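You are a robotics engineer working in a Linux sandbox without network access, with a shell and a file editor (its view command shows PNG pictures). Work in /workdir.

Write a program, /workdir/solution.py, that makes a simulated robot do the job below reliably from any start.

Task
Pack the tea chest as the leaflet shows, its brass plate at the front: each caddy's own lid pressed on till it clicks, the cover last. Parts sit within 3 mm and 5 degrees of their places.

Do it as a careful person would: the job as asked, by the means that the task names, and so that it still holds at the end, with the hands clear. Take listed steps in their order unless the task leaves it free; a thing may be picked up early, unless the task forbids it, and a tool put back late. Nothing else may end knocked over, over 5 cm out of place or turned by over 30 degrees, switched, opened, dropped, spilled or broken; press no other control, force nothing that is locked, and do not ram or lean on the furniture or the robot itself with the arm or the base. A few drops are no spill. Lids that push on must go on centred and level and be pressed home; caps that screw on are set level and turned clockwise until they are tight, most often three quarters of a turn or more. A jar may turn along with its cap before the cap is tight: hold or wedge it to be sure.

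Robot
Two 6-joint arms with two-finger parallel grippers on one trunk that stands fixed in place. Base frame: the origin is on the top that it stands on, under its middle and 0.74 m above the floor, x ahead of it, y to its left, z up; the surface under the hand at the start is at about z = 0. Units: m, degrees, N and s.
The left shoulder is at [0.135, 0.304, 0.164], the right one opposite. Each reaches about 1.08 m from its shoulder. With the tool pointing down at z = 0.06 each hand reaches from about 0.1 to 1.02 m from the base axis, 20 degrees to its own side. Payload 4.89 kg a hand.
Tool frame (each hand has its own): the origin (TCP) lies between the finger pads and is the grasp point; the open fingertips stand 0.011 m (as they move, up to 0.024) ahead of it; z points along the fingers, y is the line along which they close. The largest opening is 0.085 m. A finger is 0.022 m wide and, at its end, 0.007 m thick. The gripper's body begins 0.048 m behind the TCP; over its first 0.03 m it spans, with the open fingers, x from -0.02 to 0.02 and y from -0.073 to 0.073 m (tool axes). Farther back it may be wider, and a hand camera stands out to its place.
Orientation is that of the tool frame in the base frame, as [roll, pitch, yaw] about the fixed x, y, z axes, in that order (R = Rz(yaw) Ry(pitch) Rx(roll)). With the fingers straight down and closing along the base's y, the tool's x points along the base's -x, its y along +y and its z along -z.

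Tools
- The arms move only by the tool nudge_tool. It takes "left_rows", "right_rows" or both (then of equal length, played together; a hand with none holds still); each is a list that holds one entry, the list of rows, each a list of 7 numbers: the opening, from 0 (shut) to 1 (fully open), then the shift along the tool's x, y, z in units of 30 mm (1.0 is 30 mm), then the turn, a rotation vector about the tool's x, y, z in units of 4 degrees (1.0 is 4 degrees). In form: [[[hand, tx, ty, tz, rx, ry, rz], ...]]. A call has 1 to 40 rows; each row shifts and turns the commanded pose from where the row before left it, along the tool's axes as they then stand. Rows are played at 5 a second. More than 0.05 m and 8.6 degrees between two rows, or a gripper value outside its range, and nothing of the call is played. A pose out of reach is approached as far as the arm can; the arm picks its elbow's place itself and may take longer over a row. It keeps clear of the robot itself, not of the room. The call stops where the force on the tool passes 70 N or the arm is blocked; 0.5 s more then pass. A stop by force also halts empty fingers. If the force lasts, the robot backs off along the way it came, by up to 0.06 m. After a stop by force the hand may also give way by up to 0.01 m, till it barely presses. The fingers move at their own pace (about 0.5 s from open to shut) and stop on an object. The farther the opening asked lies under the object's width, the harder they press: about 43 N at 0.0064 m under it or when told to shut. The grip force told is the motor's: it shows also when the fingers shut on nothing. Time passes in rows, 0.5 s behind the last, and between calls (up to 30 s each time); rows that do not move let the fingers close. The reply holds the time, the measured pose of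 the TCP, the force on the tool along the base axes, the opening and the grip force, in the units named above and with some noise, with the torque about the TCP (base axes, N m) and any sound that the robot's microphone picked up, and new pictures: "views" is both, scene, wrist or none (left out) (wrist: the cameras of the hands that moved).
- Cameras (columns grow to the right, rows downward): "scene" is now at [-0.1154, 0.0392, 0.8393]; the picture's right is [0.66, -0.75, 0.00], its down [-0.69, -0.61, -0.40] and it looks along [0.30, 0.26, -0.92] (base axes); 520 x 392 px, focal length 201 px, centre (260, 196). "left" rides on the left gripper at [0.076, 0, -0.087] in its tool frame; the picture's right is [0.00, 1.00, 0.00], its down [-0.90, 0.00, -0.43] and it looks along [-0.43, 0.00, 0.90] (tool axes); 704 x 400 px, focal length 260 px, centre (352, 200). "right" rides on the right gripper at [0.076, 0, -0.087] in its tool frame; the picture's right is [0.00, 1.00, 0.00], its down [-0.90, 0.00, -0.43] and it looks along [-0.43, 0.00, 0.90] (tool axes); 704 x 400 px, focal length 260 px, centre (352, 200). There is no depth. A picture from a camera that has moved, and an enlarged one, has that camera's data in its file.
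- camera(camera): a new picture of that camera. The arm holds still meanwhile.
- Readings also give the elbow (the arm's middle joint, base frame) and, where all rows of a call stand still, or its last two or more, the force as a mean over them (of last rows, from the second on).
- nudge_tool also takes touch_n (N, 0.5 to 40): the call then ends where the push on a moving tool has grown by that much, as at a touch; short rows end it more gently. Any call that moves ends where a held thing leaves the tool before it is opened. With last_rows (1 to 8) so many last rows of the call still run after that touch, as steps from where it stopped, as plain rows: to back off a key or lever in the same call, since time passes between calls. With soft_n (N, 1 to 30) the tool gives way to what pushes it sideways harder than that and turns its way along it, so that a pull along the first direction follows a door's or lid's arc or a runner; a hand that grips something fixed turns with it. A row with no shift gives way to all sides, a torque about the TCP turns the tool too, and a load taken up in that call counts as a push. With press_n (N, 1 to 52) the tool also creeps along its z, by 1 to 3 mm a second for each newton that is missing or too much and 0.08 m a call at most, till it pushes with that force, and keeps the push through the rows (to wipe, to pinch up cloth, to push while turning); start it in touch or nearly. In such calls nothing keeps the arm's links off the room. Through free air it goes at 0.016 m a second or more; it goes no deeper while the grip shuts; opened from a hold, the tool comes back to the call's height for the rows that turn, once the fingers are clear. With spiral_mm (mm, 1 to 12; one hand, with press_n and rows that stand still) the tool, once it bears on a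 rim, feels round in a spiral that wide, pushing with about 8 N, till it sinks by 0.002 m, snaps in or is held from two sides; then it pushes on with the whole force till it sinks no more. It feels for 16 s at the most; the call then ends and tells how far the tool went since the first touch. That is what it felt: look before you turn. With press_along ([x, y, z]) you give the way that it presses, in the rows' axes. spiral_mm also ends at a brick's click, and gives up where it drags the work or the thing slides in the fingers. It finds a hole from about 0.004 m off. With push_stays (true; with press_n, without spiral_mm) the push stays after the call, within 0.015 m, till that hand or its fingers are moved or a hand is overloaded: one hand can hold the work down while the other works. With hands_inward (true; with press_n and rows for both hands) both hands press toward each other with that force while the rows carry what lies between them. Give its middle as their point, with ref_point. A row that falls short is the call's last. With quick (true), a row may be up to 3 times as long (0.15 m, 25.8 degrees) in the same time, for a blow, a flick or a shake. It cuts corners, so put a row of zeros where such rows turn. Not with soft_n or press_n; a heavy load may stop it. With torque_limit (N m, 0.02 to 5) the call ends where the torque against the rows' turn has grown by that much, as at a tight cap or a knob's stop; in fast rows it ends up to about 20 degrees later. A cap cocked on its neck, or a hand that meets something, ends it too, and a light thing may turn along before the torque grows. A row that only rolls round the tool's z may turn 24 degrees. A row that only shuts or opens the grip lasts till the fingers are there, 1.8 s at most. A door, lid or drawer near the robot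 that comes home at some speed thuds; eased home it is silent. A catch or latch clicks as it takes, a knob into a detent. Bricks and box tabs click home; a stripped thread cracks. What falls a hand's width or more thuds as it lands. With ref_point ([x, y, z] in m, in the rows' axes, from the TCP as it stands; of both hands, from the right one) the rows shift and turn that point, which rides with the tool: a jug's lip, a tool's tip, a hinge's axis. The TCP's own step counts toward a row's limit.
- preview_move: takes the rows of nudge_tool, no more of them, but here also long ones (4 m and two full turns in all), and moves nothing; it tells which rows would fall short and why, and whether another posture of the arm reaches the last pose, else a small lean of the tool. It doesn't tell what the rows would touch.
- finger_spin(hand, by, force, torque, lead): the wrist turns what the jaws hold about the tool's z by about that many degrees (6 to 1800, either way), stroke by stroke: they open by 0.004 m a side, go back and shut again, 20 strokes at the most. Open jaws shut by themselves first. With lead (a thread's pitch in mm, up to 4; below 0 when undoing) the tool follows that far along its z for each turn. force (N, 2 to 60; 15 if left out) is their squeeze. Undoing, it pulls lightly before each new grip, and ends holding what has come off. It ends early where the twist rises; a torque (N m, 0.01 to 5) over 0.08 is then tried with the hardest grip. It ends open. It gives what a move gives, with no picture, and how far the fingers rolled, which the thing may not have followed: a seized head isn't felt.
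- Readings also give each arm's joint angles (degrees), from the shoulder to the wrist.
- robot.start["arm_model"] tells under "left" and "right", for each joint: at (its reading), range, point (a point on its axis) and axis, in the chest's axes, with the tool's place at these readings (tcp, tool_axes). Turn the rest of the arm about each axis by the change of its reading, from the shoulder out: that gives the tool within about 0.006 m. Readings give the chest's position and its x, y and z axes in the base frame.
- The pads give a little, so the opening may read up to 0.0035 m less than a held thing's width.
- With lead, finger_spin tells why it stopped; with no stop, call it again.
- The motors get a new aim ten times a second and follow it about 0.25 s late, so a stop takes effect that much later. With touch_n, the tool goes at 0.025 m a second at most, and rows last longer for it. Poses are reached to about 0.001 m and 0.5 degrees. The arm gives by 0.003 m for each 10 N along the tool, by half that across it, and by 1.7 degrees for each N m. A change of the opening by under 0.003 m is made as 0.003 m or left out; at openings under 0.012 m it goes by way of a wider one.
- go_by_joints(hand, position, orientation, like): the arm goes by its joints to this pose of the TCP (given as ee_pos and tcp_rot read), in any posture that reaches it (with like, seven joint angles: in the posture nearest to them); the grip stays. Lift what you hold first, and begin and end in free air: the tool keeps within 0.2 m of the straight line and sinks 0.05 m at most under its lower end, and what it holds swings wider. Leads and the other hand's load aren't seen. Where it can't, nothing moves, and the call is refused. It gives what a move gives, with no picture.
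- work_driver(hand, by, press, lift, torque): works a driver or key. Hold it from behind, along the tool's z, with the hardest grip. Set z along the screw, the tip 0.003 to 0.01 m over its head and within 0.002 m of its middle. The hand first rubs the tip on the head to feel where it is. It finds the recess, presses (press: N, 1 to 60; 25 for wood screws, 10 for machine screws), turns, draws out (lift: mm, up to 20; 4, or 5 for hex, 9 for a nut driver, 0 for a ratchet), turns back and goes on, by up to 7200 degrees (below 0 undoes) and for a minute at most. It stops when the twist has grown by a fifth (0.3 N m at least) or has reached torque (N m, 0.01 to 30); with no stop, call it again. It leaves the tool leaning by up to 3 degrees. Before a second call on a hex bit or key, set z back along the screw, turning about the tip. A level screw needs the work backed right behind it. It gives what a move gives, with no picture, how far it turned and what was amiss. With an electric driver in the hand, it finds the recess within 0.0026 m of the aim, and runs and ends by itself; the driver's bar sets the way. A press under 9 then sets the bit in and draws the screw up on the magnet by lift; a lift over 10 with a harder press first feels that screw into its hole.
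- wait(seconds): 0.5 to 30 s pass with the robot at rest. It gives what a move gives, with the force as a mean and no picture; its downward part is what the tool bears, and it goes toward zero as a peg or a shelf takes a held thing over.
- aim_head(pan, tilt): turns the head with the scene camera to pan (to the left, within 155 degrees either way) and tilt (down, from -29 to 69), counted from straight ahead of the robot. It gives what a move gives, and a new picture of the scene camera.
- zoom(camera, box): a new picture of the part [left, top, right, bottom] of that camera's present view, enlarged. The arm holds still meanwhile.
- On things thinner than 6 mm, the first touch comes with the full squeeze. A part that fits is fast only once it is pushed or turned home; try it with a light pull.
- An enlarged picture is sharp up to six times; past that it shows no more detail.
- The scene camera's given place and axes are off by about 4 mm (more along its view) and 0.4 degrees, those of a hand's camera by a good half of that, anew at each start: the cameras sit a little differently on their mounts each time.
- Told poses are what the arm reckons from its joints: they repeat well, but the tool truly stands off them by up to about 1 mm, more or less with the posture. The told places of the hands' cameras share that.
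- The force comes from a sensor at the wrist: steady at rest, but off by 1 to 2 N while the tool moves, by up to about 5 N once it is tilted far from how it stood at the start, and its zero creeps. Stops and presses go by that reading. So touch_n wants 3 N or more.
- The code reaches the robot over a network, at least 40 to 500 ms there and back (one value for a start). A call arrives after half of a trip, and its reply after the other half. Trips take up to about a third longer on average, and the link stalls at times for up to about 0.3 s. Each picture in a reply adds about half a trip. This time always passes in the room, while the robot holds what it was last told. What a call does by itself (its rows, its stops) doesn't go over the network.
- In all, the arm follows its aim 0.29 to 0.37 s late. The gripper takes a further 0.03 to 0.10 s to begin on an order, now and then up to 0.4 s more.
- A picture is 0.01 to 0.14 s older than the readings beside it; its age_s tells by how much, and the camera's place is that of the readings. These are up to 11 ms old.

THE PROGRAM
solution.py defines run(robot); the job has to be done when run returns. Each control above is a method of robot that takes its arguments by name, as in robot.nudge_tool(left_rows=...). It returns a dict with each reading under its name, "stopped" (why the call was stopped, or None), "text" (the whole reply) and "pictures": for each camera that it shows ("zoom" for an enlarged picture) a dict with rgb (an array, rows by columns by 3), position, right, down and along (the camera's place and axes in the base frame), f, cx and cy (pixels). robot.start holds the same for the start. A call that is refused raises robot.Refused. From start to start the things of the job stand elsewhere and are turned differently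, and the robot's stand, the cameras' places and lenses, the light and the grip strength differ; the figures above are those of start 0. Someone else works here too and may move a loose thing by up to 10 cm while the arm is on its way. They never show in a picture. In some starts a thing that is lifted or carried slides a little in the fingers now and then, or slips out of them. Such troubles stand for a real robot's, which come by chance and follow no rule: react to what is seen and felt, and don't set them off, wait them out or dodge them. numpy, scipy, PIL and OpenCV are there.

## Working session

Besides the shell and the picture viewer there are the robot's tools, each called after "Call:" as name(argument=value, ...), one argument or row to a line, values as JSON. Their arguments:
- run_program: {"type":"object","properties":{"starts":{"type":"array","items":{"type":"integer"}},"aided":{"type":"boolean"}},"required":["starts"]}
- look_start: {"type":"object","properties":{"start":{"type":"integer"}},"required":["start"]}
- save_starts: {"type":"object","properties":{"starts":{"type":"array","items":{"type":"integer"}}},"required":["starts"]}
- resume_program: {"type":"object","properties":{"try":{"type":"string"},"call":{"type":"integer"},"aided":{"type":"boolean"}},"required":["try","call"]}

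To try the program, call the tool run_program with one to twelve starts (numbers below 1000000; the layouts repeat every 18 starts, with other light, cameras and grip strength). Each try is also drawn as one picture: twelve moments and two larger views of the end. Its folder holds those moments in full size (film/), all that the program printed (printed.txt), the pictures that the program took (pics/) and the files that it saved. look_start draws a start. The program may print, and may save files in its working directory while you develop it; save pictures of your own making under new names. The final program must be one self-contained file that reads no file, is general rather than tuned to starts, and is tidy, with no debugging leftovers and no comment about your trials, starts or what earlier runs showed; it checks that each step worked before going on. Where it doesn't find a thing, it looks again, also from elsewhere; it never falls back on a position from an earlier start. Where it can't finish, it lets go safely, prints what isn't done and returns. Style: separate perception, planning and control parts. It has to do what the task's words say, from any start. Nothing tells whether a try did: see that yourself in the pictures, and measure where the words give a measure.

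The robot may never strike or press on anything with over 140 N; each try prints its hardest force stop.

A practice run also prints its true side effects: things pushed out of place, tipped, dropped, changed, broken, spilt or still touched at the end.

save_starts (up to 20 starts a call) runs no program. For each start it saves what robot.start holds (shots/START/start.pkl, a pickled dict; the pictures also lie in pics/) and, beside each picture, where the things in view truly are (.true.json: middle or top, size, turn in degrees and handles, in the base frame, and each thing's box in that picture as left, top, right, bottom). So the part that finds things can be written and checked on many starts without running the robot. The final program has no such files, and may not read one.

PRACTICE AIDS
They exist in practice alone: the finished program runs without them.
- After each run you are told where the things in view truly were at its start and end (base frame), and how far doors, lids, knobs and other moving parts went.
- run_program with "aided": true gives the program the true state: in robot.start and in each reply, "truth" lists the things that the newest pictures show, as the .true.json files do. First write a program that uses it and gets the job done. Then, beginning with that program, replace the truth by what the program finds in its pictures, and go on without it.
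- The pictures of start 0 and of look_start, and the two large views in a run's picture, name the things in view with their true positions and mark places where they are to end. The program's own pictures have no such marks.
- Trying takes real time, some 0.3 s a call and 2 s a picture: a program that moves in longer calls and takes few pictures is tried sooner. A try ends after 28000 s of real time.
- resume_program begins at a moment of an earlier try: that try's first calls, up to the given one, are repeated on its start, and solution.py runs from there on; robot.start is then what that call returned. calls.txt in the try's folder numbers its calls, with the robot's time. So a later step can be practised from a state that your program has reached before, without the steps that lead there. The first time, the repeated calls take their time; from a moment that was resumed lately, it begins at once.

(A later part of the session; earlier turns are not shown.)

```bash
cd /workdir; cat src/60_control.py | cut -c1-200
```

```text
# ---------------------------------------------------------------- control

class Setback(Exception):
    """A step went wrong in a way that a fresh look and another try may mend."""


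class Arm:
    """One arm with its gripper and its camera."""
    WIDEST = 0.085
    PICTURE = np.array([704.0, 400.0])

    def __init__(self, robot, side):
        self.robot, self.side, self.reach = robot, side, Reach(side)
        self.mount_error = None
        self.opening = self.WIDEST
        self.station = 0        # where it is parked, if it is
        self.travel_height = TRAVEL_HEIGHT
        self.sounds = ""
        self.posture = [float(angle) for angle in robot.start[f"{side}_joint angles"]]
        self.read(robot.start)
        self.aim, self.aim_known = self.tool, True      # the commanded pose, reckoned from the rows

    def read(self, reply):
        def own(name):
            return reply.get(f"{self.side}_{name}")

        self.tool = pose(own("ee_pos"), Rotation.from_euler("xyz", own("tcp_rot"), degrees=True).as_matrix())
        self.gap = own("finger_gap")
        self.force = np.array(own("wrist_force") if own("mean force") is None else own("mean force"))
        self.torque = np.array(own("wrist_torque"))
        self.sounds += str(reply.get("heard") or "")

    def rows(self, poses):
        steps = [inv(before) @ after for before, after in zip([self.aim, *poses], poses)]
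        rows = [[min(self.opening / self.WIDEST, 1), *step[:3, 3] / 0.03,
                 *np.degrees(rotation_vector(step[:3, :3])) / 4] for step in steps]
        return {f"{self.side}_rows": [np.array(rows).tolist()]}

    def can_follow(self, legs):
        """Whether the arm could run through these legs of poses, clear of the robot itself."""
        thinned = ([tool for leg in legs for tool in leg[::-stride][::-1]] for stride in range(1, 20))
        poses = next(poses for poses in thinned if len(poses) <= 40)
        return not poses or "every row is in reach" in self.robot.preview_move(**self.rows(poses))["text"]

    def can_make(self, carry):
        """Whether the arm could come to a carry's pick, make the carry, and draw back after it."""
        near, clear = backed_off(carry.pick, APPROACH), backed_off(carry.drop, APPROACH)
        return self.can_follow([*self.route(near), line(near, carry.pick), *carry.route(self.reach), line(carry.drop, clear)])

    def follow(self, poses, **options):
        """Run through poses, and tell why the arm stopped early if it did."""
        for first in range(0, len(poses), 40):
            batch = poses[first:first + 40]
            reply = self.robot.nudge_tool(**self.rows(batch), **options)
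            self.read(reply)
            fell_short = self.aim_known and norm(self.tool[:3, 3] - batch[-1][:3, 3]) > 0.012
            if reply["stopped"] or fell_short or "press_n" in options:
                self.aim, self.aim_known = self.tool, False
                return reply["stopped"] or ("it fell short" if fell_short else None)
            self.aim = batch[-1]
        return None

    def run(self, poses, **options):
        stopped = self.follow(poses, **options)
        if stopped:
            raise Setback(f"the {self.side} arm stopped: {stopped}")

    def go(self, target, rest=0, **options):
        """Move in a straight line, then stand still for some rows."""
        self.run(line(self.aim, target) + [target] * rest, **options)

    def get_clear(self, target):
        """Go straight into free air. There the readings tell the aim, if a stop or a press left it unknown."""
        self.go(target, rest=0 if self.aim_known else 3)
        if not self.aim_known:
            self.aim, self.aim_known = self.tool, True

    def rise(self, height=None):
        self.get_clear(at_height(self.aim, max(self.aim[2, 3], height or self.travel_height)))

    def route(self, target, height=None):
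        return self.reach.route(self.aim, target, height or self.travel_height)

    def fly(self, target, height=None):
        """Go to a pose through free air, and there bring the reckoned aim nearer to the readings."""
        self.run([tool for leg in self.route(target, height) for tool in leg] + [target])
        slip = inv(self.aim) @ self.tool
        self.aim = self.aim @ twist(0.3 * np.r_[slip[:3, 3], rotation_vector(slip[:3, :3])])

    def try_to_fly(self, target, height=None):
        possible = self.can_follow(self.route(target, height))
        if possible:
            self.fly(target, height)
        return possible

    def go_by_joints(self, target):
        """Go to a pose to which the usual route is barred, and arrive in the usual posture."""
        self.rise(0.22)
        angles = Rotation.from_matrix(target[:3, :3]).as_euler("xyz", degrees=True)
        self.read(self.robot.go_by_joints(hand=self.side, position=target[:3, 3].tolist(),
                                          orientation=angles.tolist(), like=self.posture))
        self.aim, self.aim_known = self.tool, False
        self.get_clear(target)

    def park(self, station):
        """Turn away from the work, at least as far as this station."""
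        while self.station < station:
            target = self.reach.parked(self.station + 1)
            if not self.try_to_fly(target):
                self.go_by_joints(target)
            self.station += 1

    def come_back(self):
        while self.station > 1:
            self.fly(self.reach.parked(self.station - 1))
            self.station -= 1
        self.station = 0

    def set_opening(self, opening):
        self.opening = opening
        self.run([self.aim])

    def close_on(self, pick, grip):
        """Slide the open fingers round a thing and shut them."""
        if grip.grounded:
            touched = self.follow(line(self.aim, shifted(pick, dz=-0.005)), touch_n=3)
            if self.tool[2, 3] > pick[2, 3] + 0.005:
                raise Setback("the fingers met something on the way down")
            if touched and abs(pick[2, 1]) > 0.03:
                self.follow(line(self.aim, levelled(self.aim, grip.opening)), touch_n=3)
            advance = fingertip_reach(grip.width) - fingertip_reach(grip.opening)
            self.go(shifted(self.aim, dz=advance if touched else 0))
        else:
            self.go(pick, touch_n=6)
        self.set_opening(0)
        if not max(grip.width - 0.004, 0.002) < self.gap < grip.width + 0.003:
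            raise Setback("the fingers did not close on it")

    def let_go(self, opening, distance=APPROACH):
        """Open the fingers, and draw them out along their length."""
        self.set_opening(opening)
        self.get_clear(backed_off(self.aim, distance))

    def holds(self):
        return self.opening == 0 and self.gap > 0.002

    def heard_click(self):
        return "snap" in self.sounds or "click" in self.sounds

    def picture(self, box):
        reply = self.robot.zoom(camera=self.side, box=[float(edge) for edge in box])
        return View(reply["pictures"]["zoom"], hand_at(self.tool, self.gap),
                    np.zeros(6) if self.mount_error is None else self.mount_error)

    def look_at(self, *things):
        """A picture enlarged round these things."""
        seen = apply(inv(self.tool @ HAND_CAMERA), np.vstack([thing.points for thing in things]))
        pixels = np.clip(self.PICTURE / 2 + FOCAL_LENGTH * seen[:, :2] / seen[:, 2:], 0, self.PICTURE)
        low, high = pixels.min(axis=0) - 18, pixels.max(axis=0) + 18
        half = self.PICTURE / 2 * np.clip(((high - low) / self.PICTURE).max(), 0.42, 1)
        middle = np.clip((low + high) / 2, half, self.PICTURE - half)
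        return self.picture([*(middle - half), *(middle + half)])


# Heights above its seat at which a part may catch on a rim of the chest, a caddy or the rack.
LIP, RIBS, BARS = 0.033, 0.0285, 0.014
RIMS = {LONG: (LIP, RIBS), SHORT: (0.044, LIP, RIBS, 0.022), CADDY: (0.044,), LID: (0.010,), COVER: (0.008,)}
SEATED_WITHIN = 0.0028


class Feeler:
    """Lowers a held part toward its seat in small steps, and reads the force after each."""
    STEP = 1.0 * MM
    CAUGHT = 2.0

    def __init__(self, arm, kind, in_hand, seat):
        self.arm, self.kind, self.in_hand, self.seat = arm, kind, in_hand, seat
        self.axes = turn("z", np.degrees(np.arctan2(seat[1, 0], seat[0, 0])))       # level, with the seat's x
        self.aside, self.height, self.tilt = np.zeros(2), 0.0, 0.0
        self.unloaded = self.force = np.zeros(3)

    def tool(self):
        above_seat = shifted(self.seat, *self.axes @ (*self.aside, self.height))
        return above_seat @ pose(axes=turn("x", self.tilt)) @ inv(self.in_hand)

    def feel(self, rest=2, **options):
        """Go to the pose that is set, and tell how hard the part is pushed up there."""
        arm, target = self.arm, self.tool()
        arm.follow(line(arm.aim, target) + [target] * rest, **options)
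        if not arm.holds():
            raise Setback("it left the fingers")
        self.force = arm.force @ self.axes - self.unloaded
        return self.force[2]

    def height_now(self):
        return self.height + self.arm.tool[2, 3] - self.tool()[2, 3]

    def lower(self, rims):
        """Lower the part past these rims until it rests, and tell how far above its seat that is."""
        self.height = max(rims, default=0) + 0.008
        self.feel(rest=4)
        self.unloaded = self.force
        if LIP in rims:
            self.dip_one_end([rim for rim in rims if rim > LIP])
        for rim in rims:
            self.pass_rim(rim)
        self.height = 0.001
        self.feel(touch_n=5)
        self.height = self.height_now() - 0.002
        while self.feel() < 3.2 and self.height > -0.012:
            self.height -= 0.002
        if not -0.008 < self.height_now() < min((*rims, 0.01)) - 0.003:
            raise Setback(f"it came to rest {self.height_now() / MM:.0f} mm above its seat")
        return self.height_now()

    def dip_one_end(self, rims_above):
        """Bring a divider in aslant, until its lower end meets the chest's wall, and then level it."""
        rise, level = 0.004, (LIP + RIBS) / 2
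        slant = np.degrees(rise / self.kind.points[:, 1].max())
        end = 1 if inv(self.in_hand)[1, 3] > 0 else -1
        self.aside[1], self.tilt = -0.004 * end, -slant * end
        for rim in rims_above:
            self.pass_rim(rim)
        self.height = level + rise
        while self.feel() > self.CAUGHT and self.height < LIP + 2 * rise:
            self.height += self.STEP
        before = self.force[1]
        while (before - self.force[1]) * end < 1.3 and self.aside[1] * end < 0.0045:
            self.aside[1] += self.STEP * end
            self.feel()
        if (before - self.force[1]) * end < 1.3:
            self.aside[1] = 0
        self.height, self.tilt = self.height - rise, 0.0
        self.feel()

    def pass_rim(self, rim):
        """Creep past a rim, feeling round for the way in wherever the part catches."""
        steps_left = 8 if self.kind in ROUND else 24
        while self.height > rim - 0.0034:
            self.height = min(self.height - 1.2 * MM, rim)
            while (push := self.feel()) > 5.5 and self.height < rim + 0.006:
                self.height += self.STEP
            caught_at = self.aside
            for step in self.steps_round()[:steps_left] if push > self.CAUGHT else ():
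                self.aside, steps_left = caught_at + step, steps_left - 1
                if self.feel() < push / 2:
                    break
            if self.force[2] > max(self.CAUGHT, push / 2):
                raise Setback("it caught on a rim")
            self.aside = self.aside + 0.5 * self.STEP * np.trunc(np.clip(self.force[:2] / 1.5, -1, 1))

    def steps_round(self):
        """Steps aside from where the part is caught, the likelier ways in first."""
        hint = 0.2 * np.clip(self.force[:2], -1, 1)
        at_groove = RIBS - 0.004 < self.height < LIP - 0.004 or self.height < BARS + 0.003
        effort = (1, 2.5) if self.kind in DIVIDERS and at_groove else (1, 1)
        steps = np.array([step for step in product(range(-3, 4), repeat=2) if any(step)])
        return self.STEP * steps[np.argsort(norm(steps * effort, axis=1) - steps @ hint)]


def press_down(arm, tool, forces):
    """Press straight down at this pose with each force in turn until a click, and tell the height reached."""
    arm.set_opening(0)
    arm.sounds = ""
    arm.follow(line(arm.aim, shifted(tool, dz=-0.002)), touch_n=4)
    down = (arm.aim[:3, :3].T @ (0, 0, -1)).tolist()
    for force in forces:
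        arm.follow([arm.aim] * 6, press_n=force, press_along=down)
        if arm.heard_click():
            break
    return arm.tool[2, 3] - tool[2, 3]


def nudge(arm, start, end):
    """Come down beside a thing with the shut fingertips, and push it along."""
    arm.set_opening(0)
    if arm.follow(line(arm.aim, shifted(start, dz=-0.002)), touch_n=3):
        arm.go(shifted(arm.aim, dz=0.0015))
    arm.follow(line(arm.aim, shifted(arm.aim, *(end - start)[:3, 3])), touch_n=8)
    arm.follow(line(arm.aim, shifted(arm.aim, *0.005 * unit((start - end)[:3, 3]))))
```

```bash
cd /workdir; cat src/50_planning.py | cut -c1-200
```

```text
# ---------------------------------------------------------------- planning: what the leaflet shows

@dataclass(frozen=True, eq=False)
class Part:
    """One step of the leaflet: a thing and its seat in the chest's axes."""
    name: str
    kind: Kind
    seat: np.ndarray


FLOOR = 0.008
CELLS = {"green": (0.029, 0.058), "red": (0.029, 0.0), "yellow": (0.029, -0.058),
         "blue": (-0.029, 0.058), "white": (-0.029, 0.0), "black": (-0.029, -0.058)}
LEAFLET = [
    Part("long divider", LONG, upright(0, 0, FLOOR)),
    Part("first short divider", SHORT, upright(0, 0.029, FLOOR, 90)),
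    Part("second short divider", SHORT, upright(0, -0.029, FLOOR, 90)),
    *[Part(f"{colour} caddy", CADDY, upright(*cell, FLOOR)) for colour, cell in CELLS.items()],
    *[Part(f"{colour} lid", LID, upright(*cell, FLOOR + 0.05)) for colour, cell in CELLS.items()],
    Part("cover", COVER, upright(0, 0, 0.034)),
]


def same_looking_turns(kind):
    """The turns about its own z after which a thing looks as before."""
    return {CADDY: (0,), LID: range(0, 360, 45)}.get(kind, (0, 180))


# ---------------------------------------------------------------- planning: reach and routes

HAND_CAMERA = pose((0.076, 0, -0.087), turn("y", -25.3) @ turn("z", 90))      # in the tool's axes
LEAFLETS_BEHIND_CHEST = 0.21


class Reach:
    """Where one arm stands, and which ways and poses suit it."""
    SIDESTEP = 0.127        # the wrist passes the foot's axis at this distance
    WRIST_BEHIND_TCP = 0.242
    RING, WRIST_RING = 0.29, 0.21       # on a route the TCP and the wrist keep so far from the foot's axis
    STATIONS = ((35, 0.33, 0.36), (90, 0.4, 0.26), (140, 0.5, 0.36))    # to park at: bearing, distance, height

    def __init__(self, side):
        self.sign = 1 if side == "left" else -1
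        self.foot = np.array([0.06, 0.42 * self.sign])
        self.backdrop = np.inf      # the x at which the leaflets stand, leaning back to the wall

    def distance(self, point):
        return norm(point[:2] - self.foot)

    def wrist(self, tool):
        return tool[:3, 3] - self.WRIST_BEHIND_TCP * tool[:3, 2]

    def heading(self, tool):
        x, y = self.wrist(tool)[:2] - self.foot
        return np.degrees(np.arctan2(y, x) + self.sign * np.arcsin(min(1, self.SIDESTEP / np.hypot(x, y))))

    def shoulder(self, tool):
        return Thing(SHOULDER, upright(*self.foot, 0, self.heading(tool) - 90 * self.sign))

    def unwound_yaw(self, tool):
        """The hand's yaw, counted so that the wrist passes no stop between two such values."""
        return self.heading(tool) + wrap(yaw_of(tool) - self.heading(tool))

    def strain(self, tool):
        """How awkward a pose is: 0 if it is easy, infinite if it is plainly out of reach."""
        stretch = self.distance(self.wrist(tool))
        wrist_turn = abs(self.unwound_yaw(tool) - self.heading(tool))
        if not 0.195 < stretch < 0.93 or wrist_turn > 168 or not self.keeps_off_the_room(tool):
            return np.inf
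        return 30 * max(0.26 - stretch, stretch - 0.84, 0) + max(wrist_turn - 140, 0) / 30

    def keeps_off_the_room(self, tool):
        """Whether the wrist's joints stay above what may stand on the table, and clear of the backdrop."""
        wrist, heading = self.wrist(tool), np.radians(self.heading(tool))
        outward = unit(np.cross(tool[:3, 2], (-np.sin(heading), np.cos(heading), 0)))
        camera = apply(tool, HAND_CAMERA[:3, 3])
        return wrist[2] - 0.1 * max(outward[2], 0) > 0.13 and all(
            x + girth < self.backdrop + min(0.7 * z, 0.21) for (x, _, z), girth in ((wrist, 0.07), (camera, 0.03)))

    def parked(self, station):
        bearing, distance, height = self.STATIONS[station - 1]
        angle = self.sign * bearing
        return hand_pose((*self.foot, height) + turn("z", angle)[:, 0] * distance, angle)

    def station_clear_of(self, points):
        """The nearest station at which this arm leaves the other one room to work at these points."""
        if all(self.distance(point) > 0.38 for point in points):
            return 1
        joint = apply(self.shoulder(self.parked(2)).pose, (0.14, 0, 0))
        return 2 if all(norm((point - joint)[:2]) > 0.22 for point in points) else 3

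    def route(self, start, goal, height):
        """Legs of poses from start to goal, at that height or above and round the arm's own foot."""
        up, down = [at_height(end, max(end[2, 3], height)) for end in (start, goal)]
        out, back = [pose(self.off_foot(end[:3, 3], self.RING), end[:3, :3]) for end in (up, down)]
        between = [shifted(tool, *self.off_foot(self.wrist(tool), self.WRIST_RING) - self.wrist(tool))
                   for tool in (out, *self.sweep(out, back))]
        sweep = [tool for before, after in zip(between, between[1:]) for tool in line(before, after)]
        return [line(start, up), line(up, between[0]), sweep, line(between[-1], down), line(down, goal)]

    def off_foot(self, points, least):
        spokes = points[..., :2] - self.foot
        lengths = np.maximum(norm(spokes, axis=-1, keepdims=True), least)
        return np.concatenate([self.foot + unit(spokes) * lengths, points[..., 2:]], axis=-1)

    def sweep(self, start, goal):
        track = self.off_foot(np.linspace(start[:3, 3], goal[:3, 3], 400), self.RING)
        run = np.r_[0, np.cumsum(norm(np.diff(track, axis=0), axis=1) + 1e-9)]
        first, last = self.unwound_yaw(start), self.unwound_yaw(goal)
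        lean = turn("z", -first) @ start[:3, :3]
        change = rotation_vector(lean.T @ turn("z", -last) @ goal[:3, :3])
        return [pose([np.interp(share * run[-1], run, column) for column in track.T],
                     turn("z", first + share * (last - first)) @ lean
                     @ Rotation.from_rotvec(share * change).as_matrix())
                for share in shares(run[-1], abs(last - first) + np.degrees(norm(change)))]


def shares(length, degrees):
    """How much of a move is done after each of its rows."""
    count = int(np.ceil(max(length / 0.044, degrees / 8) - 1e-4))
    return np.arange(1, count + 1) / max(count, 1)


def line(start, goal):
    shift, change = goal[:3, 3] - start[:3, 3], rotation_vector(start[:3, :3].T @ goal[:3, :3])
    return [pose(start[:3, 3] + share * shift, start[:3, :3] @ Rotation.from_rotvec(share * change).as_matrix())
            for share in shares(norm(shift), np.degrees(norm(change)))]


def awkwardness(tool):
    """A hand is best held upright with its camera toward the robot, away from unknown things."""
    return tilt_of(tool @ pose(axes=FINGERS_DOWN)) / 12 + (wrap(yaw_of(tool)) / 100) ** 2


# ---------------------------------------------------------------- planning: where to look from

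FOCAL_LENGTH = 260
TRAVEL_HEIGHT = 0.15
SURVEY_SPOTS = [(0.2, 0.2), (0.34, 0.2), (0.2, -0.2), (0.34, -0.2), (0.2, 0.62), (0.34, 0.62),
                (0.34, 0.42), (0.28, 0.0), (0.34, -0.45), (0.42, 0.2), (0.42, -0.2), (0.34, 0.85)]
MAIN_SPOTS = 6
CLOSE, WIDE = (0, -0.01, 0.24), (0, -0.045, 0.34)       # where the point looked at lies, in the camera's axes


def viewpoints(reach, point, yaw, framing):
    """Tool poses from which the hand's camera sees a point, those nearest to this yaw first."""
    def cost(tool):
        return reach.strain(tool) + awkwardness(upright(0, 0, 0, -yaw) @ tool)

    tools = [hand_pose(point, yaw + aside, lean) @ pose(-apply(HAND_CAMERA, framing))
             for aside in range(-180, 180, 30) for lean in (0, -15, 15)]
    return sorted((tool for tool in tools if np.isfinite(cost(tool)) and tool[2, 3] > 0.125), key=cost)


def search_stations(lost, chest):
    """Guesses at a lost thing and the sides to look from: where it was last, and then ever farther off."""
    spots = [upright(x, chest.place[1] + y) for x in (0.15, 0.41) for y in np.arange(-0.66, 0.5, 0.22)]
    spots = [(lost.at(spot), 0) for spot in sorted(spots, key=lambda spot: apart(spot, lost.pose))]
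    return iter([(lost, 0), *spots[:2], (lost, 90), *spots[2:], (lost, -90)])


# ---------------------------------------------------------------- planning: grips

@dataclass(frozen=True, eq=False)
class Grip:
    """The tool's pose in a thing's axes, the width that the fingers close on, and their opening before."""
    tool: np.ndarray
    width: float
    opening: float
    cost: float
    grounded: bool = False      # the fingertips have to go down to what the thing lies on
    righting: np.ndarray = field(default_factory=pose)      # how the closing fingers move the thing

    @property
    def release_opening(self):
        return self.width + 0.007

    @property
    def rights(self):
        return np.trace(self.righting) < 3.99

    @property
    def is_plain(self):
        return not (self.grounded or self.rights) and self.opening > self.width + 0.01

    @property
    def way(self):
        """The direction from which the fingers come."""
        return self.tool[:3, 2]

    def pick(self, thing):
        return thing.pose @ self.righting @ self.tool

    def fingertips(self, thing):
        return apply(self.pick(thing), [(0, side * self.opening / 2, fingertip_reach(self.opening)) for side in (-1, 1)])

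    def suits(self, thing):
        """Whether it comes from above. One that rights a thing is only for what leans on a long edge."""
        if not self.rights:
            return points_down(self.pick(thing))
        face, edge = np.abs(thing.pose[2, :2])
        return edge < 0.25 and points_down(self.pick(thing), min(face - 0.25, 0.5))


def points_down(tool, most_slope=0.77):
    """Whether the fingers point downward, and close along a line that is level enough."""
    return tool[2, 2] < -0.45 and abs(tool[2, 1]) < most_slope


def grips_at(tip_height, width, spins, leans, offsets=(0.0,), cost=0.0):
    """Grips whose fingertips reach down to a height on the thing, at offsets along its own y.

    Fingers that lean far take hold with their lower corners.
    """
    def tool(spin, lean, offset):
        corner = 0.008 * (abs(lean) > 25)
        height = tip_height + (0.011 - corner) * np.sin(np.radians(abs(lean)))
        return hand_pose((0, offset, height), spin, lean) @ pose((corner * np.sign(lean), 0, -fingertip_reach(width)))

    return [Grip(tool(spin, lean, offset), width, width + spare, cost + 15 * abs(offset) + (spare < 0.01))
            for spin, lean, offset, spare in product(spins, leans, offsets, (0.016, 0.005))]


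def as_it_lies(kind, attitudes, grips):
    """These grips from above, on a thing in each of these attitudes."""
    return [replace(grip, tool=inv(lying) @ grip.tool, righting=inv(lying) @ grip.righting @ lying)
            for lying in (stood(kind, axes) for axes in attitudes) for grip in grips]


ALL_ROUND, CROSSWISE = range(0, 360, 15), (-90, 90)
SLIGHT, STEEP = (0, -10, 10, -20, 20), (0, -15, 15, -30, 30, -45, 45, -60, 60)
EITHER_WAY_UP, ON_SIDE = [np.eye(3), turn("x", 180)], [turn("y", 90), turn("y", -90)]

# For a thing that stands and goes to its seat.
GRIPS = {
    LONG: grips_at(0.017, 0.004, CROSSWISE, SLIGHT, (0, -0.048, 0.048)),
    SHORT: [grip for tip, cost in ((0.017, 0), (0.03, 4), (0.036, 6))
            for grip in grips_at(tip, 0.004, CROSSWISE, SLIGHT, (-0.022, 0.022, -0.034, 0.034), cost)],
    CADDY: (grips_at(0.0455, 0.048, ALL_ROUND, SLIGHT) + grips_at(0.0522, 0.043, ALL_ROUND, SLIGHT, cost=1)
            + grips_at(0.028, 0.048, ALL_ROUND, STEEP[:-2], cost=1)),
    LID: grips_at(0.003, 0.048, ALL_ROUND, SLIGHT),
    COVER: grips_at(0.057, 0.022, ALL_ROUND, (0,)),
}


@lru_cache
def spare_grips(kind):
    """For a thing that has to be stood up, or taken out of a corner."""
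    if kind is COVER:
        return grips_at(0.057, 0.022, ALL_ROUND, STEEP[:5])
    if kind in ROUND:
        tips = (0.003,) if kind is LID else (0.018, 0.032, 0.0455)
        lying = [turn("x", 90) @ turn("z", spin) for spin in ALL_ROUND if kind is CADDY]
        return (as_it_lies(kind, EITHER_WAY_UP, [grip for tip in tips for grip in grips_at(tip, 0.048, ALL_ROUND, STEEP)])
                + as_it_lies(kind, lying, grips_at(0.013, 0.048, CROSSWISE, (0,), (0.01,))))
    end = kind.points[:, 1].max() - 0.008
    offsets = (-0.012, 0.012, -0.042, 0.042, -end, end)
    by_faces = [grip for tip, cost in ((0.017, 0), (0.03, 1.5)) for grip in grips_at(tip, 0.004, CROSSWISE, STEEP, offsets, cost)]
    by_faces += [replace(grip, opening=0.088 * np.sin(np.radians(angle)) + 0.011, righting=pose(axes=turn("y", way * angle)))
                 for angle, tip in ((25, 0.028), (40, 0.021)) for way in (-1, 1)
                 for grip in grips_at(tip, 0.004, CROSSWISE, STEEP[:5], offsets, angle / 6)[::2]]
    by_edges = grips_at(-0.008, 0.044, CROSSWISE, STEEP, offsets, 1)
    by_edges += [replace(grip, grounded=True) for grip in grips_at(0.0015, 0.044, CROSSWISE, STEEP, offsets, 2)]
    return as_it_lies(kind, EITHER_WAY_UP, by_faces) + as_it_lies(kind, ON_SIDE, by_edges)


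def centred_between_fingers(in_hand, grip):
    """A thing's pose in the tool's axes once the closing fingers have lined it up."""
    lined_up = inv(grip.tool)
    lined_up[[0, 2], 3] = in_hand[[0, 2], 3]
    return lined_up


def levelled(tool, opening):
    """The pose rolled round its lower fingertip until both tips are at one height."""
    upward = np.sign(tool[2, 1]) * tool[:3, 1]
    tip = pose(apply(tool, (0, 0, fingertip_reach(opening))) - upward * opening / 2)
    roll, _ = Rotation.align_vectors([upward * (1, 1, 0)], [upward])
    return tip @ pose(axes=roll.as_matrix()) @ inv(tip) @ tool


def backed_off(tool, distance):
    return tool @ pose((0, 0, -distance))


# ---------------------------------------------------------------- planning: carries

CARRY_CLEARANCE = 0.085     # of a carried thing's foot above the table
LEAST_ROOM = 0.001
APPROACH = 0.045            # the fingers come to a thing, and leave it, along their length by so much


@dataclass(frozen=True, eq=False)
class Carry:
    """A way to move a thing from where it is to a goal pose."""
    thing: Thing
    grip: Grip
    goal: np.ndarray

    @property
    def pick(self):
        return self.grip.pick(self.thing)

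    @property
    def drop(self):
        return self.goal @ self.grip.tool

    @cached_property
    def height(self):
        """The height of the TCP on the way."""
        load = apply(inv(self.grip.tool), self.thing.kind.points)
        hang = max(-(load @ tool[2, :3]).min() for tool in (self.pick, self.drop))
        return max(CARRY_CLEARANCE + hang, self.pick[2, 3] + 0.03)

    def route(self, reach):
        return reach.route(self.pick, self.drop, self.height)


def room_for_hand(tool, opening, obstacles):
    hand = hand_at(tool, opening)
    return room(hand, obstacles) if hand.points[:, 2].min() > 0 else 0


def fingers_can_close(thing, grip, obstacles):
    """Whether the open fingers fit round a thing, and meet nothing else as they shut."""
    pick = grip.pick(thing)
    return room(hand_at(pick, grip.opening), [thing]) > 0 and all(
        room(hand_at(pick, gap), obstacles) > LEAST_ROOM for gap in np.arange(grip.width, grip.opening, 0.015))


def can_be_gripped(thing, obstacles):
    return any(room_for_hand(grip.pick(thing), grip.opening, obstacles) > LEAST_ROOM and fingers_can_close(thing, grip, obstacles)
               for grip in GRIPS[thing.kind] + spare_grips(thing.kind) if grip.suits(thing))


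def cheapest_first(costs):
    return sorted((option for option in costs if np.isfinite(costs[option])), key=costs.get)


class Chooser:
    """Weighs the ways in which one arm can move a thing without touching the obstacles.

    Picks that bring the fingertips near to a shunned pair of points, where one has failed, come last.
    """

    def __init__(self, reach, obstacles, shunned):
        self.reach, self.obstacles, self.shunned = reach, obstacles, shunned
        self.costs = {}

    def cost(self, tool, opening):
        key = (np.round(tool, 4) + 0.0).tobytes(), opening
        if key not in self.costs:
            self.costs[key] = max(map(self.reach.strain, (tool, backed_off(tool, APPROACH)))) + awkwardness(tool)
            if np.isfinite(self.costs[key]):
                spare = room_for_hand(tool, opening, [*self.obstacles, self.reach.shoulder(tool)])
                self.costs[key] += max(0.008 - spare, 0) / 0.002 if spare > LEAST_ROOM else np.inf
        return self.costs[key]

    def pick_cost(self, thing, grip):
        if not grip.suits(thing):
            return np.inf
        pick = grip.pick(thing)
        tips = grip.fingertips(thing)
        failures = sum(np.exp(-(norm(tips - pair) / 0.03) ** 2) for before in self.shunned for pair in (before, before[::-1]))
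        return grip.cost + self.cost(pick, grip.opening) + 4 * abs(pick[2, 1]) + 10 * failures

    def drop_cost(self, grip, goal):
        drop = goal @ grip.tool
        return self.cost(drop, grip.release_opening) if points_down(drop, most_slope=0.05) else np.inf

    def is_clear(self, carry):
        return fingers_can_close(carry.thing, carry.grip, self.obstacles) and all(
            room(carry.thing.at(tool @ inv(carry.grip.tool)), [self.reach.shoulder(tool)]) > 0.008
            for leg in carry.route(self.reach) for tool in leg[::-2])

    def carries(self, thing, goals, grips):
        """The ways to take a thing to one of the goals, the best first."""
        picks = {grip: self.pick_cost(thing, grip) for grip in grips}
        return filter(self.is_clear, cheapest_first(
            {Carry(thing, grip, goal): picks[grip] + self.drop_cost(grip, goal)
             for grip in cheapest_first(picks) for goal in goals}))

    def endings(self, goals, grips):
        """The grips by which a thing can be set down, each with its best goal; the best first."""
        best = {grip: min(goals, key=lambda goal: self.drop_cost(grip, goal)) for grip in grips}
        costs = {grip: grip.cost + self.drop_cost(grip, goal) for grip, goal in best.items()}
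        return {grip: best[grip] for grip in cheapest_first(costs)}

    def nudges(self, divider, distances):
        """Ways for the shut fingertips to push a divider to where it can be gripped: the first and last tool pose."""
        heading = wrap(np.degrees(np.arctan2(divider.pose[1, 1], divider.pose[0, 1])) - 135, 180) + 135
        for distance, yaw in product(distances, heading + np.array([0, 180, 90, -90])):
            way = turn("z", yaw)[:, 0]
            track = [divider.at(shifted(divider.pose, *way * step)) for step in np.arange(distance, 0, -0.003)]
            if all(room(there, self.obstacles) > -0.0015 for there in track) and can_be_gripped(track[0], self.obstacles):
                rear = divider.points[divider.points @ way < (divider.points @ way).min() + 0.003]
                spot = np.r_[rear.mean(axis=0)[:2] - 0.016 * way[:2], max(rear[:, 2].mean() - 0.005, 0.0015)]
                pushes = ([shifted(tool, *way * step) for step in np.linspace(0, distance + 0.006, 4)]
                          for tool in pressing_poses(self.reach, spot, yaw) if room(hand_at(tool, 0), [divider]) > 0.002)
                yield from islice(((push[0], push[-1]) for push in pushes
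                                   if all(np.isfinite(self.cost(tool, 0)) for tool in push)), 2)


MEETING_POINT = np.array([0.32, 0.0, 0.21])


def meeting_pose(giver, taker, kind, giving, taking):
    """A pose in free air at which a thing can pass from one grip to another, or None. The hands lean apart."""
    if not -0.8 < giving.way @ taking.way < 0.72 or any(
            room(hand_at(backed_off(mover.tool, back), mover.opening), [hand_at(holder.tool, holder.width)]) < 0.006
            for mover, holder in ((taking, giving), (giving, taking)) for back in (0, 0.02)):
        return None
    leaning, _ = Rotation.align_vectors([(0, 0, -1), (0, -giver.sign, 0)], [giving.way + taking.way, giving.way - taking.way])
    poses = {yaw: upright(*MEETING_POINT, yaw) @ pose(axes=leaning.as_matrix()) @ pose(-kind.middle) for yaw in (0, -30, 30)}
    strains = {yaw: giver.strain(there @ giving.tool) + taker.strain(there @ taking.tool) for yaw, there in poses.items()}
    return next((poses[yaw] for yaw in cheapest_first(strains)), None)


def relays(first, second, thing, goals, grips):
    """The chains of carries, by two arms in turn, that take a thing to one of the goals; the best first."""
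    def chain(grips_in_turn, goal):
        choosers, carries, held = (first, second, first), [], thing
        for giver, taker, giving, taking in zip(choosers, choosers[1:], grips_in_turn, grips_in_turn[1:]):
            meeting = meeting_pose(giver.reach, taker.reach, thing.kind, giving, taking)
            if meeting is None:
                return None
            carries.append(Carry(held, giving, meeting))
            held = thing.at(meeting)
        return [*carries, Carry(held, grips_in_turn[-1], goal)] if first.is_clear(carries[0]) else None

    def chains(giving, taking, goal, with_middle):
        def askew(middle):
            return middle.cost + 3 * (abs(middle.way @ giving.way) + abs(middle.way @ taking.way))

        sequences = [[giving, grip, taking] for grip in sorted(plain, key=askew)] if with_middle else [[giving, taking]]
        return islice(filter(None, (chain(sequence, goal) for sequence in sequences)), 1)

    plain = [grip for grip in grips if grip.is_plain]
    picks = cheapest_first({grip: first.pick_cost(thing, grip) for grip in grips})
    picks = list(islice((grip for grip in picks if fingers_can_close(thing, grip, first.obstacles)), 12))
    for last in (second, first) if picks else ():
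        endings = last.endings(goals, plain)
        for giving in picks:
            yield from islice((found for ending in endings.items() for found in chains(giving, *ending, last is first)), 3)


def pressing_poses(reach, point, yaw):
    """Tool poses with the lowest edge of the shut fingertips on a point, those nearest to this yaw first."""
    def cost(tool):
        return reach.strain(tool) + awkwardness(upright(0, 0, 0, -yaw) @ tool)

    tools = [hand_pose(point, yaw + aside, lean) @ pose((0.011 * np.sign(lean), 0, -fingertip_reach(0)))
             for aside in range(-180, 180, 30) for lean in SLIGHT]
    return sorted((tool for tool in tools if np.isfinite(cost(tool))), key=cost)


# ---------------------------------------------------------------- planning: stops on the way to the seat

def seats_in_rack(divider, rack, others):
    """The seats in the rack's axes at which a divider can stand in a free slot, other than the one it is in."""
    def is_free(there):
        return room(there, others) > 0.004 and not (divider.stands and apart(there.pose, divider.pose) < 0.02)

    seats = [upright(x, 0, 0.004, yaw) for x in RACK_SLOTS for yaw in (0, 180)]
    return [seat for seat in seats if is_free(divider.at(rack.pose @ seat))]


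def seats_on_table(thing):
    """The poses round the origin in which a thing may be stood on the table."""
    yaws = (0, 180) if thing.kind is COVER else (0, -30, 30) if thing.kind is CADDY and thing.stands else ALL_ROUND
    return [upright(0, 0, 0, yaw) for yaw in yaws]


def box_round(points, margin=0.0):
    """A kind that is a plain box round these points, down to the table."""
    low, high = points.min(axis=0) - margin, points.max(axis=0) + margin
    return Kind("box", [Block(*zip(low * (1, 1, 0) / MM, high / MM))])


def working_space(thing):
    """The room that a hand may need round a thing."""
    return Thing(box_round(thing.points, 0.02 if thing.stands else 0.07), pose())


def free_patches(thing, seats, chest, reaches, obstacles):
    """Patches of table for a thing at these seats, clear of the obstacles and in good reach; the best first."""
    def cost(place):
        distances = [reach.distance(place[:3, 3]) for reach in reaches]
        return sum(5 * max(0.3 - d, d - 0.8, 0) for d in distances) + apart(place, thing.pose)

    box = box_round(np.vstack([thing.at(seat).points for seat in seats]), 0.008 if thing.kind is COVER else 0.025)
    xs = np.arange(0.16, chest.place[0] + LEAFLETS_BEHIND_CHEST - 0.015 - box.points[:, 0].max(), 0.01)
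    ys = chest.place[1] + np.arange(-0.5, 0.39 + box.points[:, 1].max(), 0.02)
    places = sorted((upright(x, y) for x in xs for y in ys), key=cost)
    return (patch for patch in (Thing(box, place) for place in places)
            if room(patch, obstacles) > 0.005 and all(room(obstacle, [patch]) > 0.005 for obstacle in obstacles))
```

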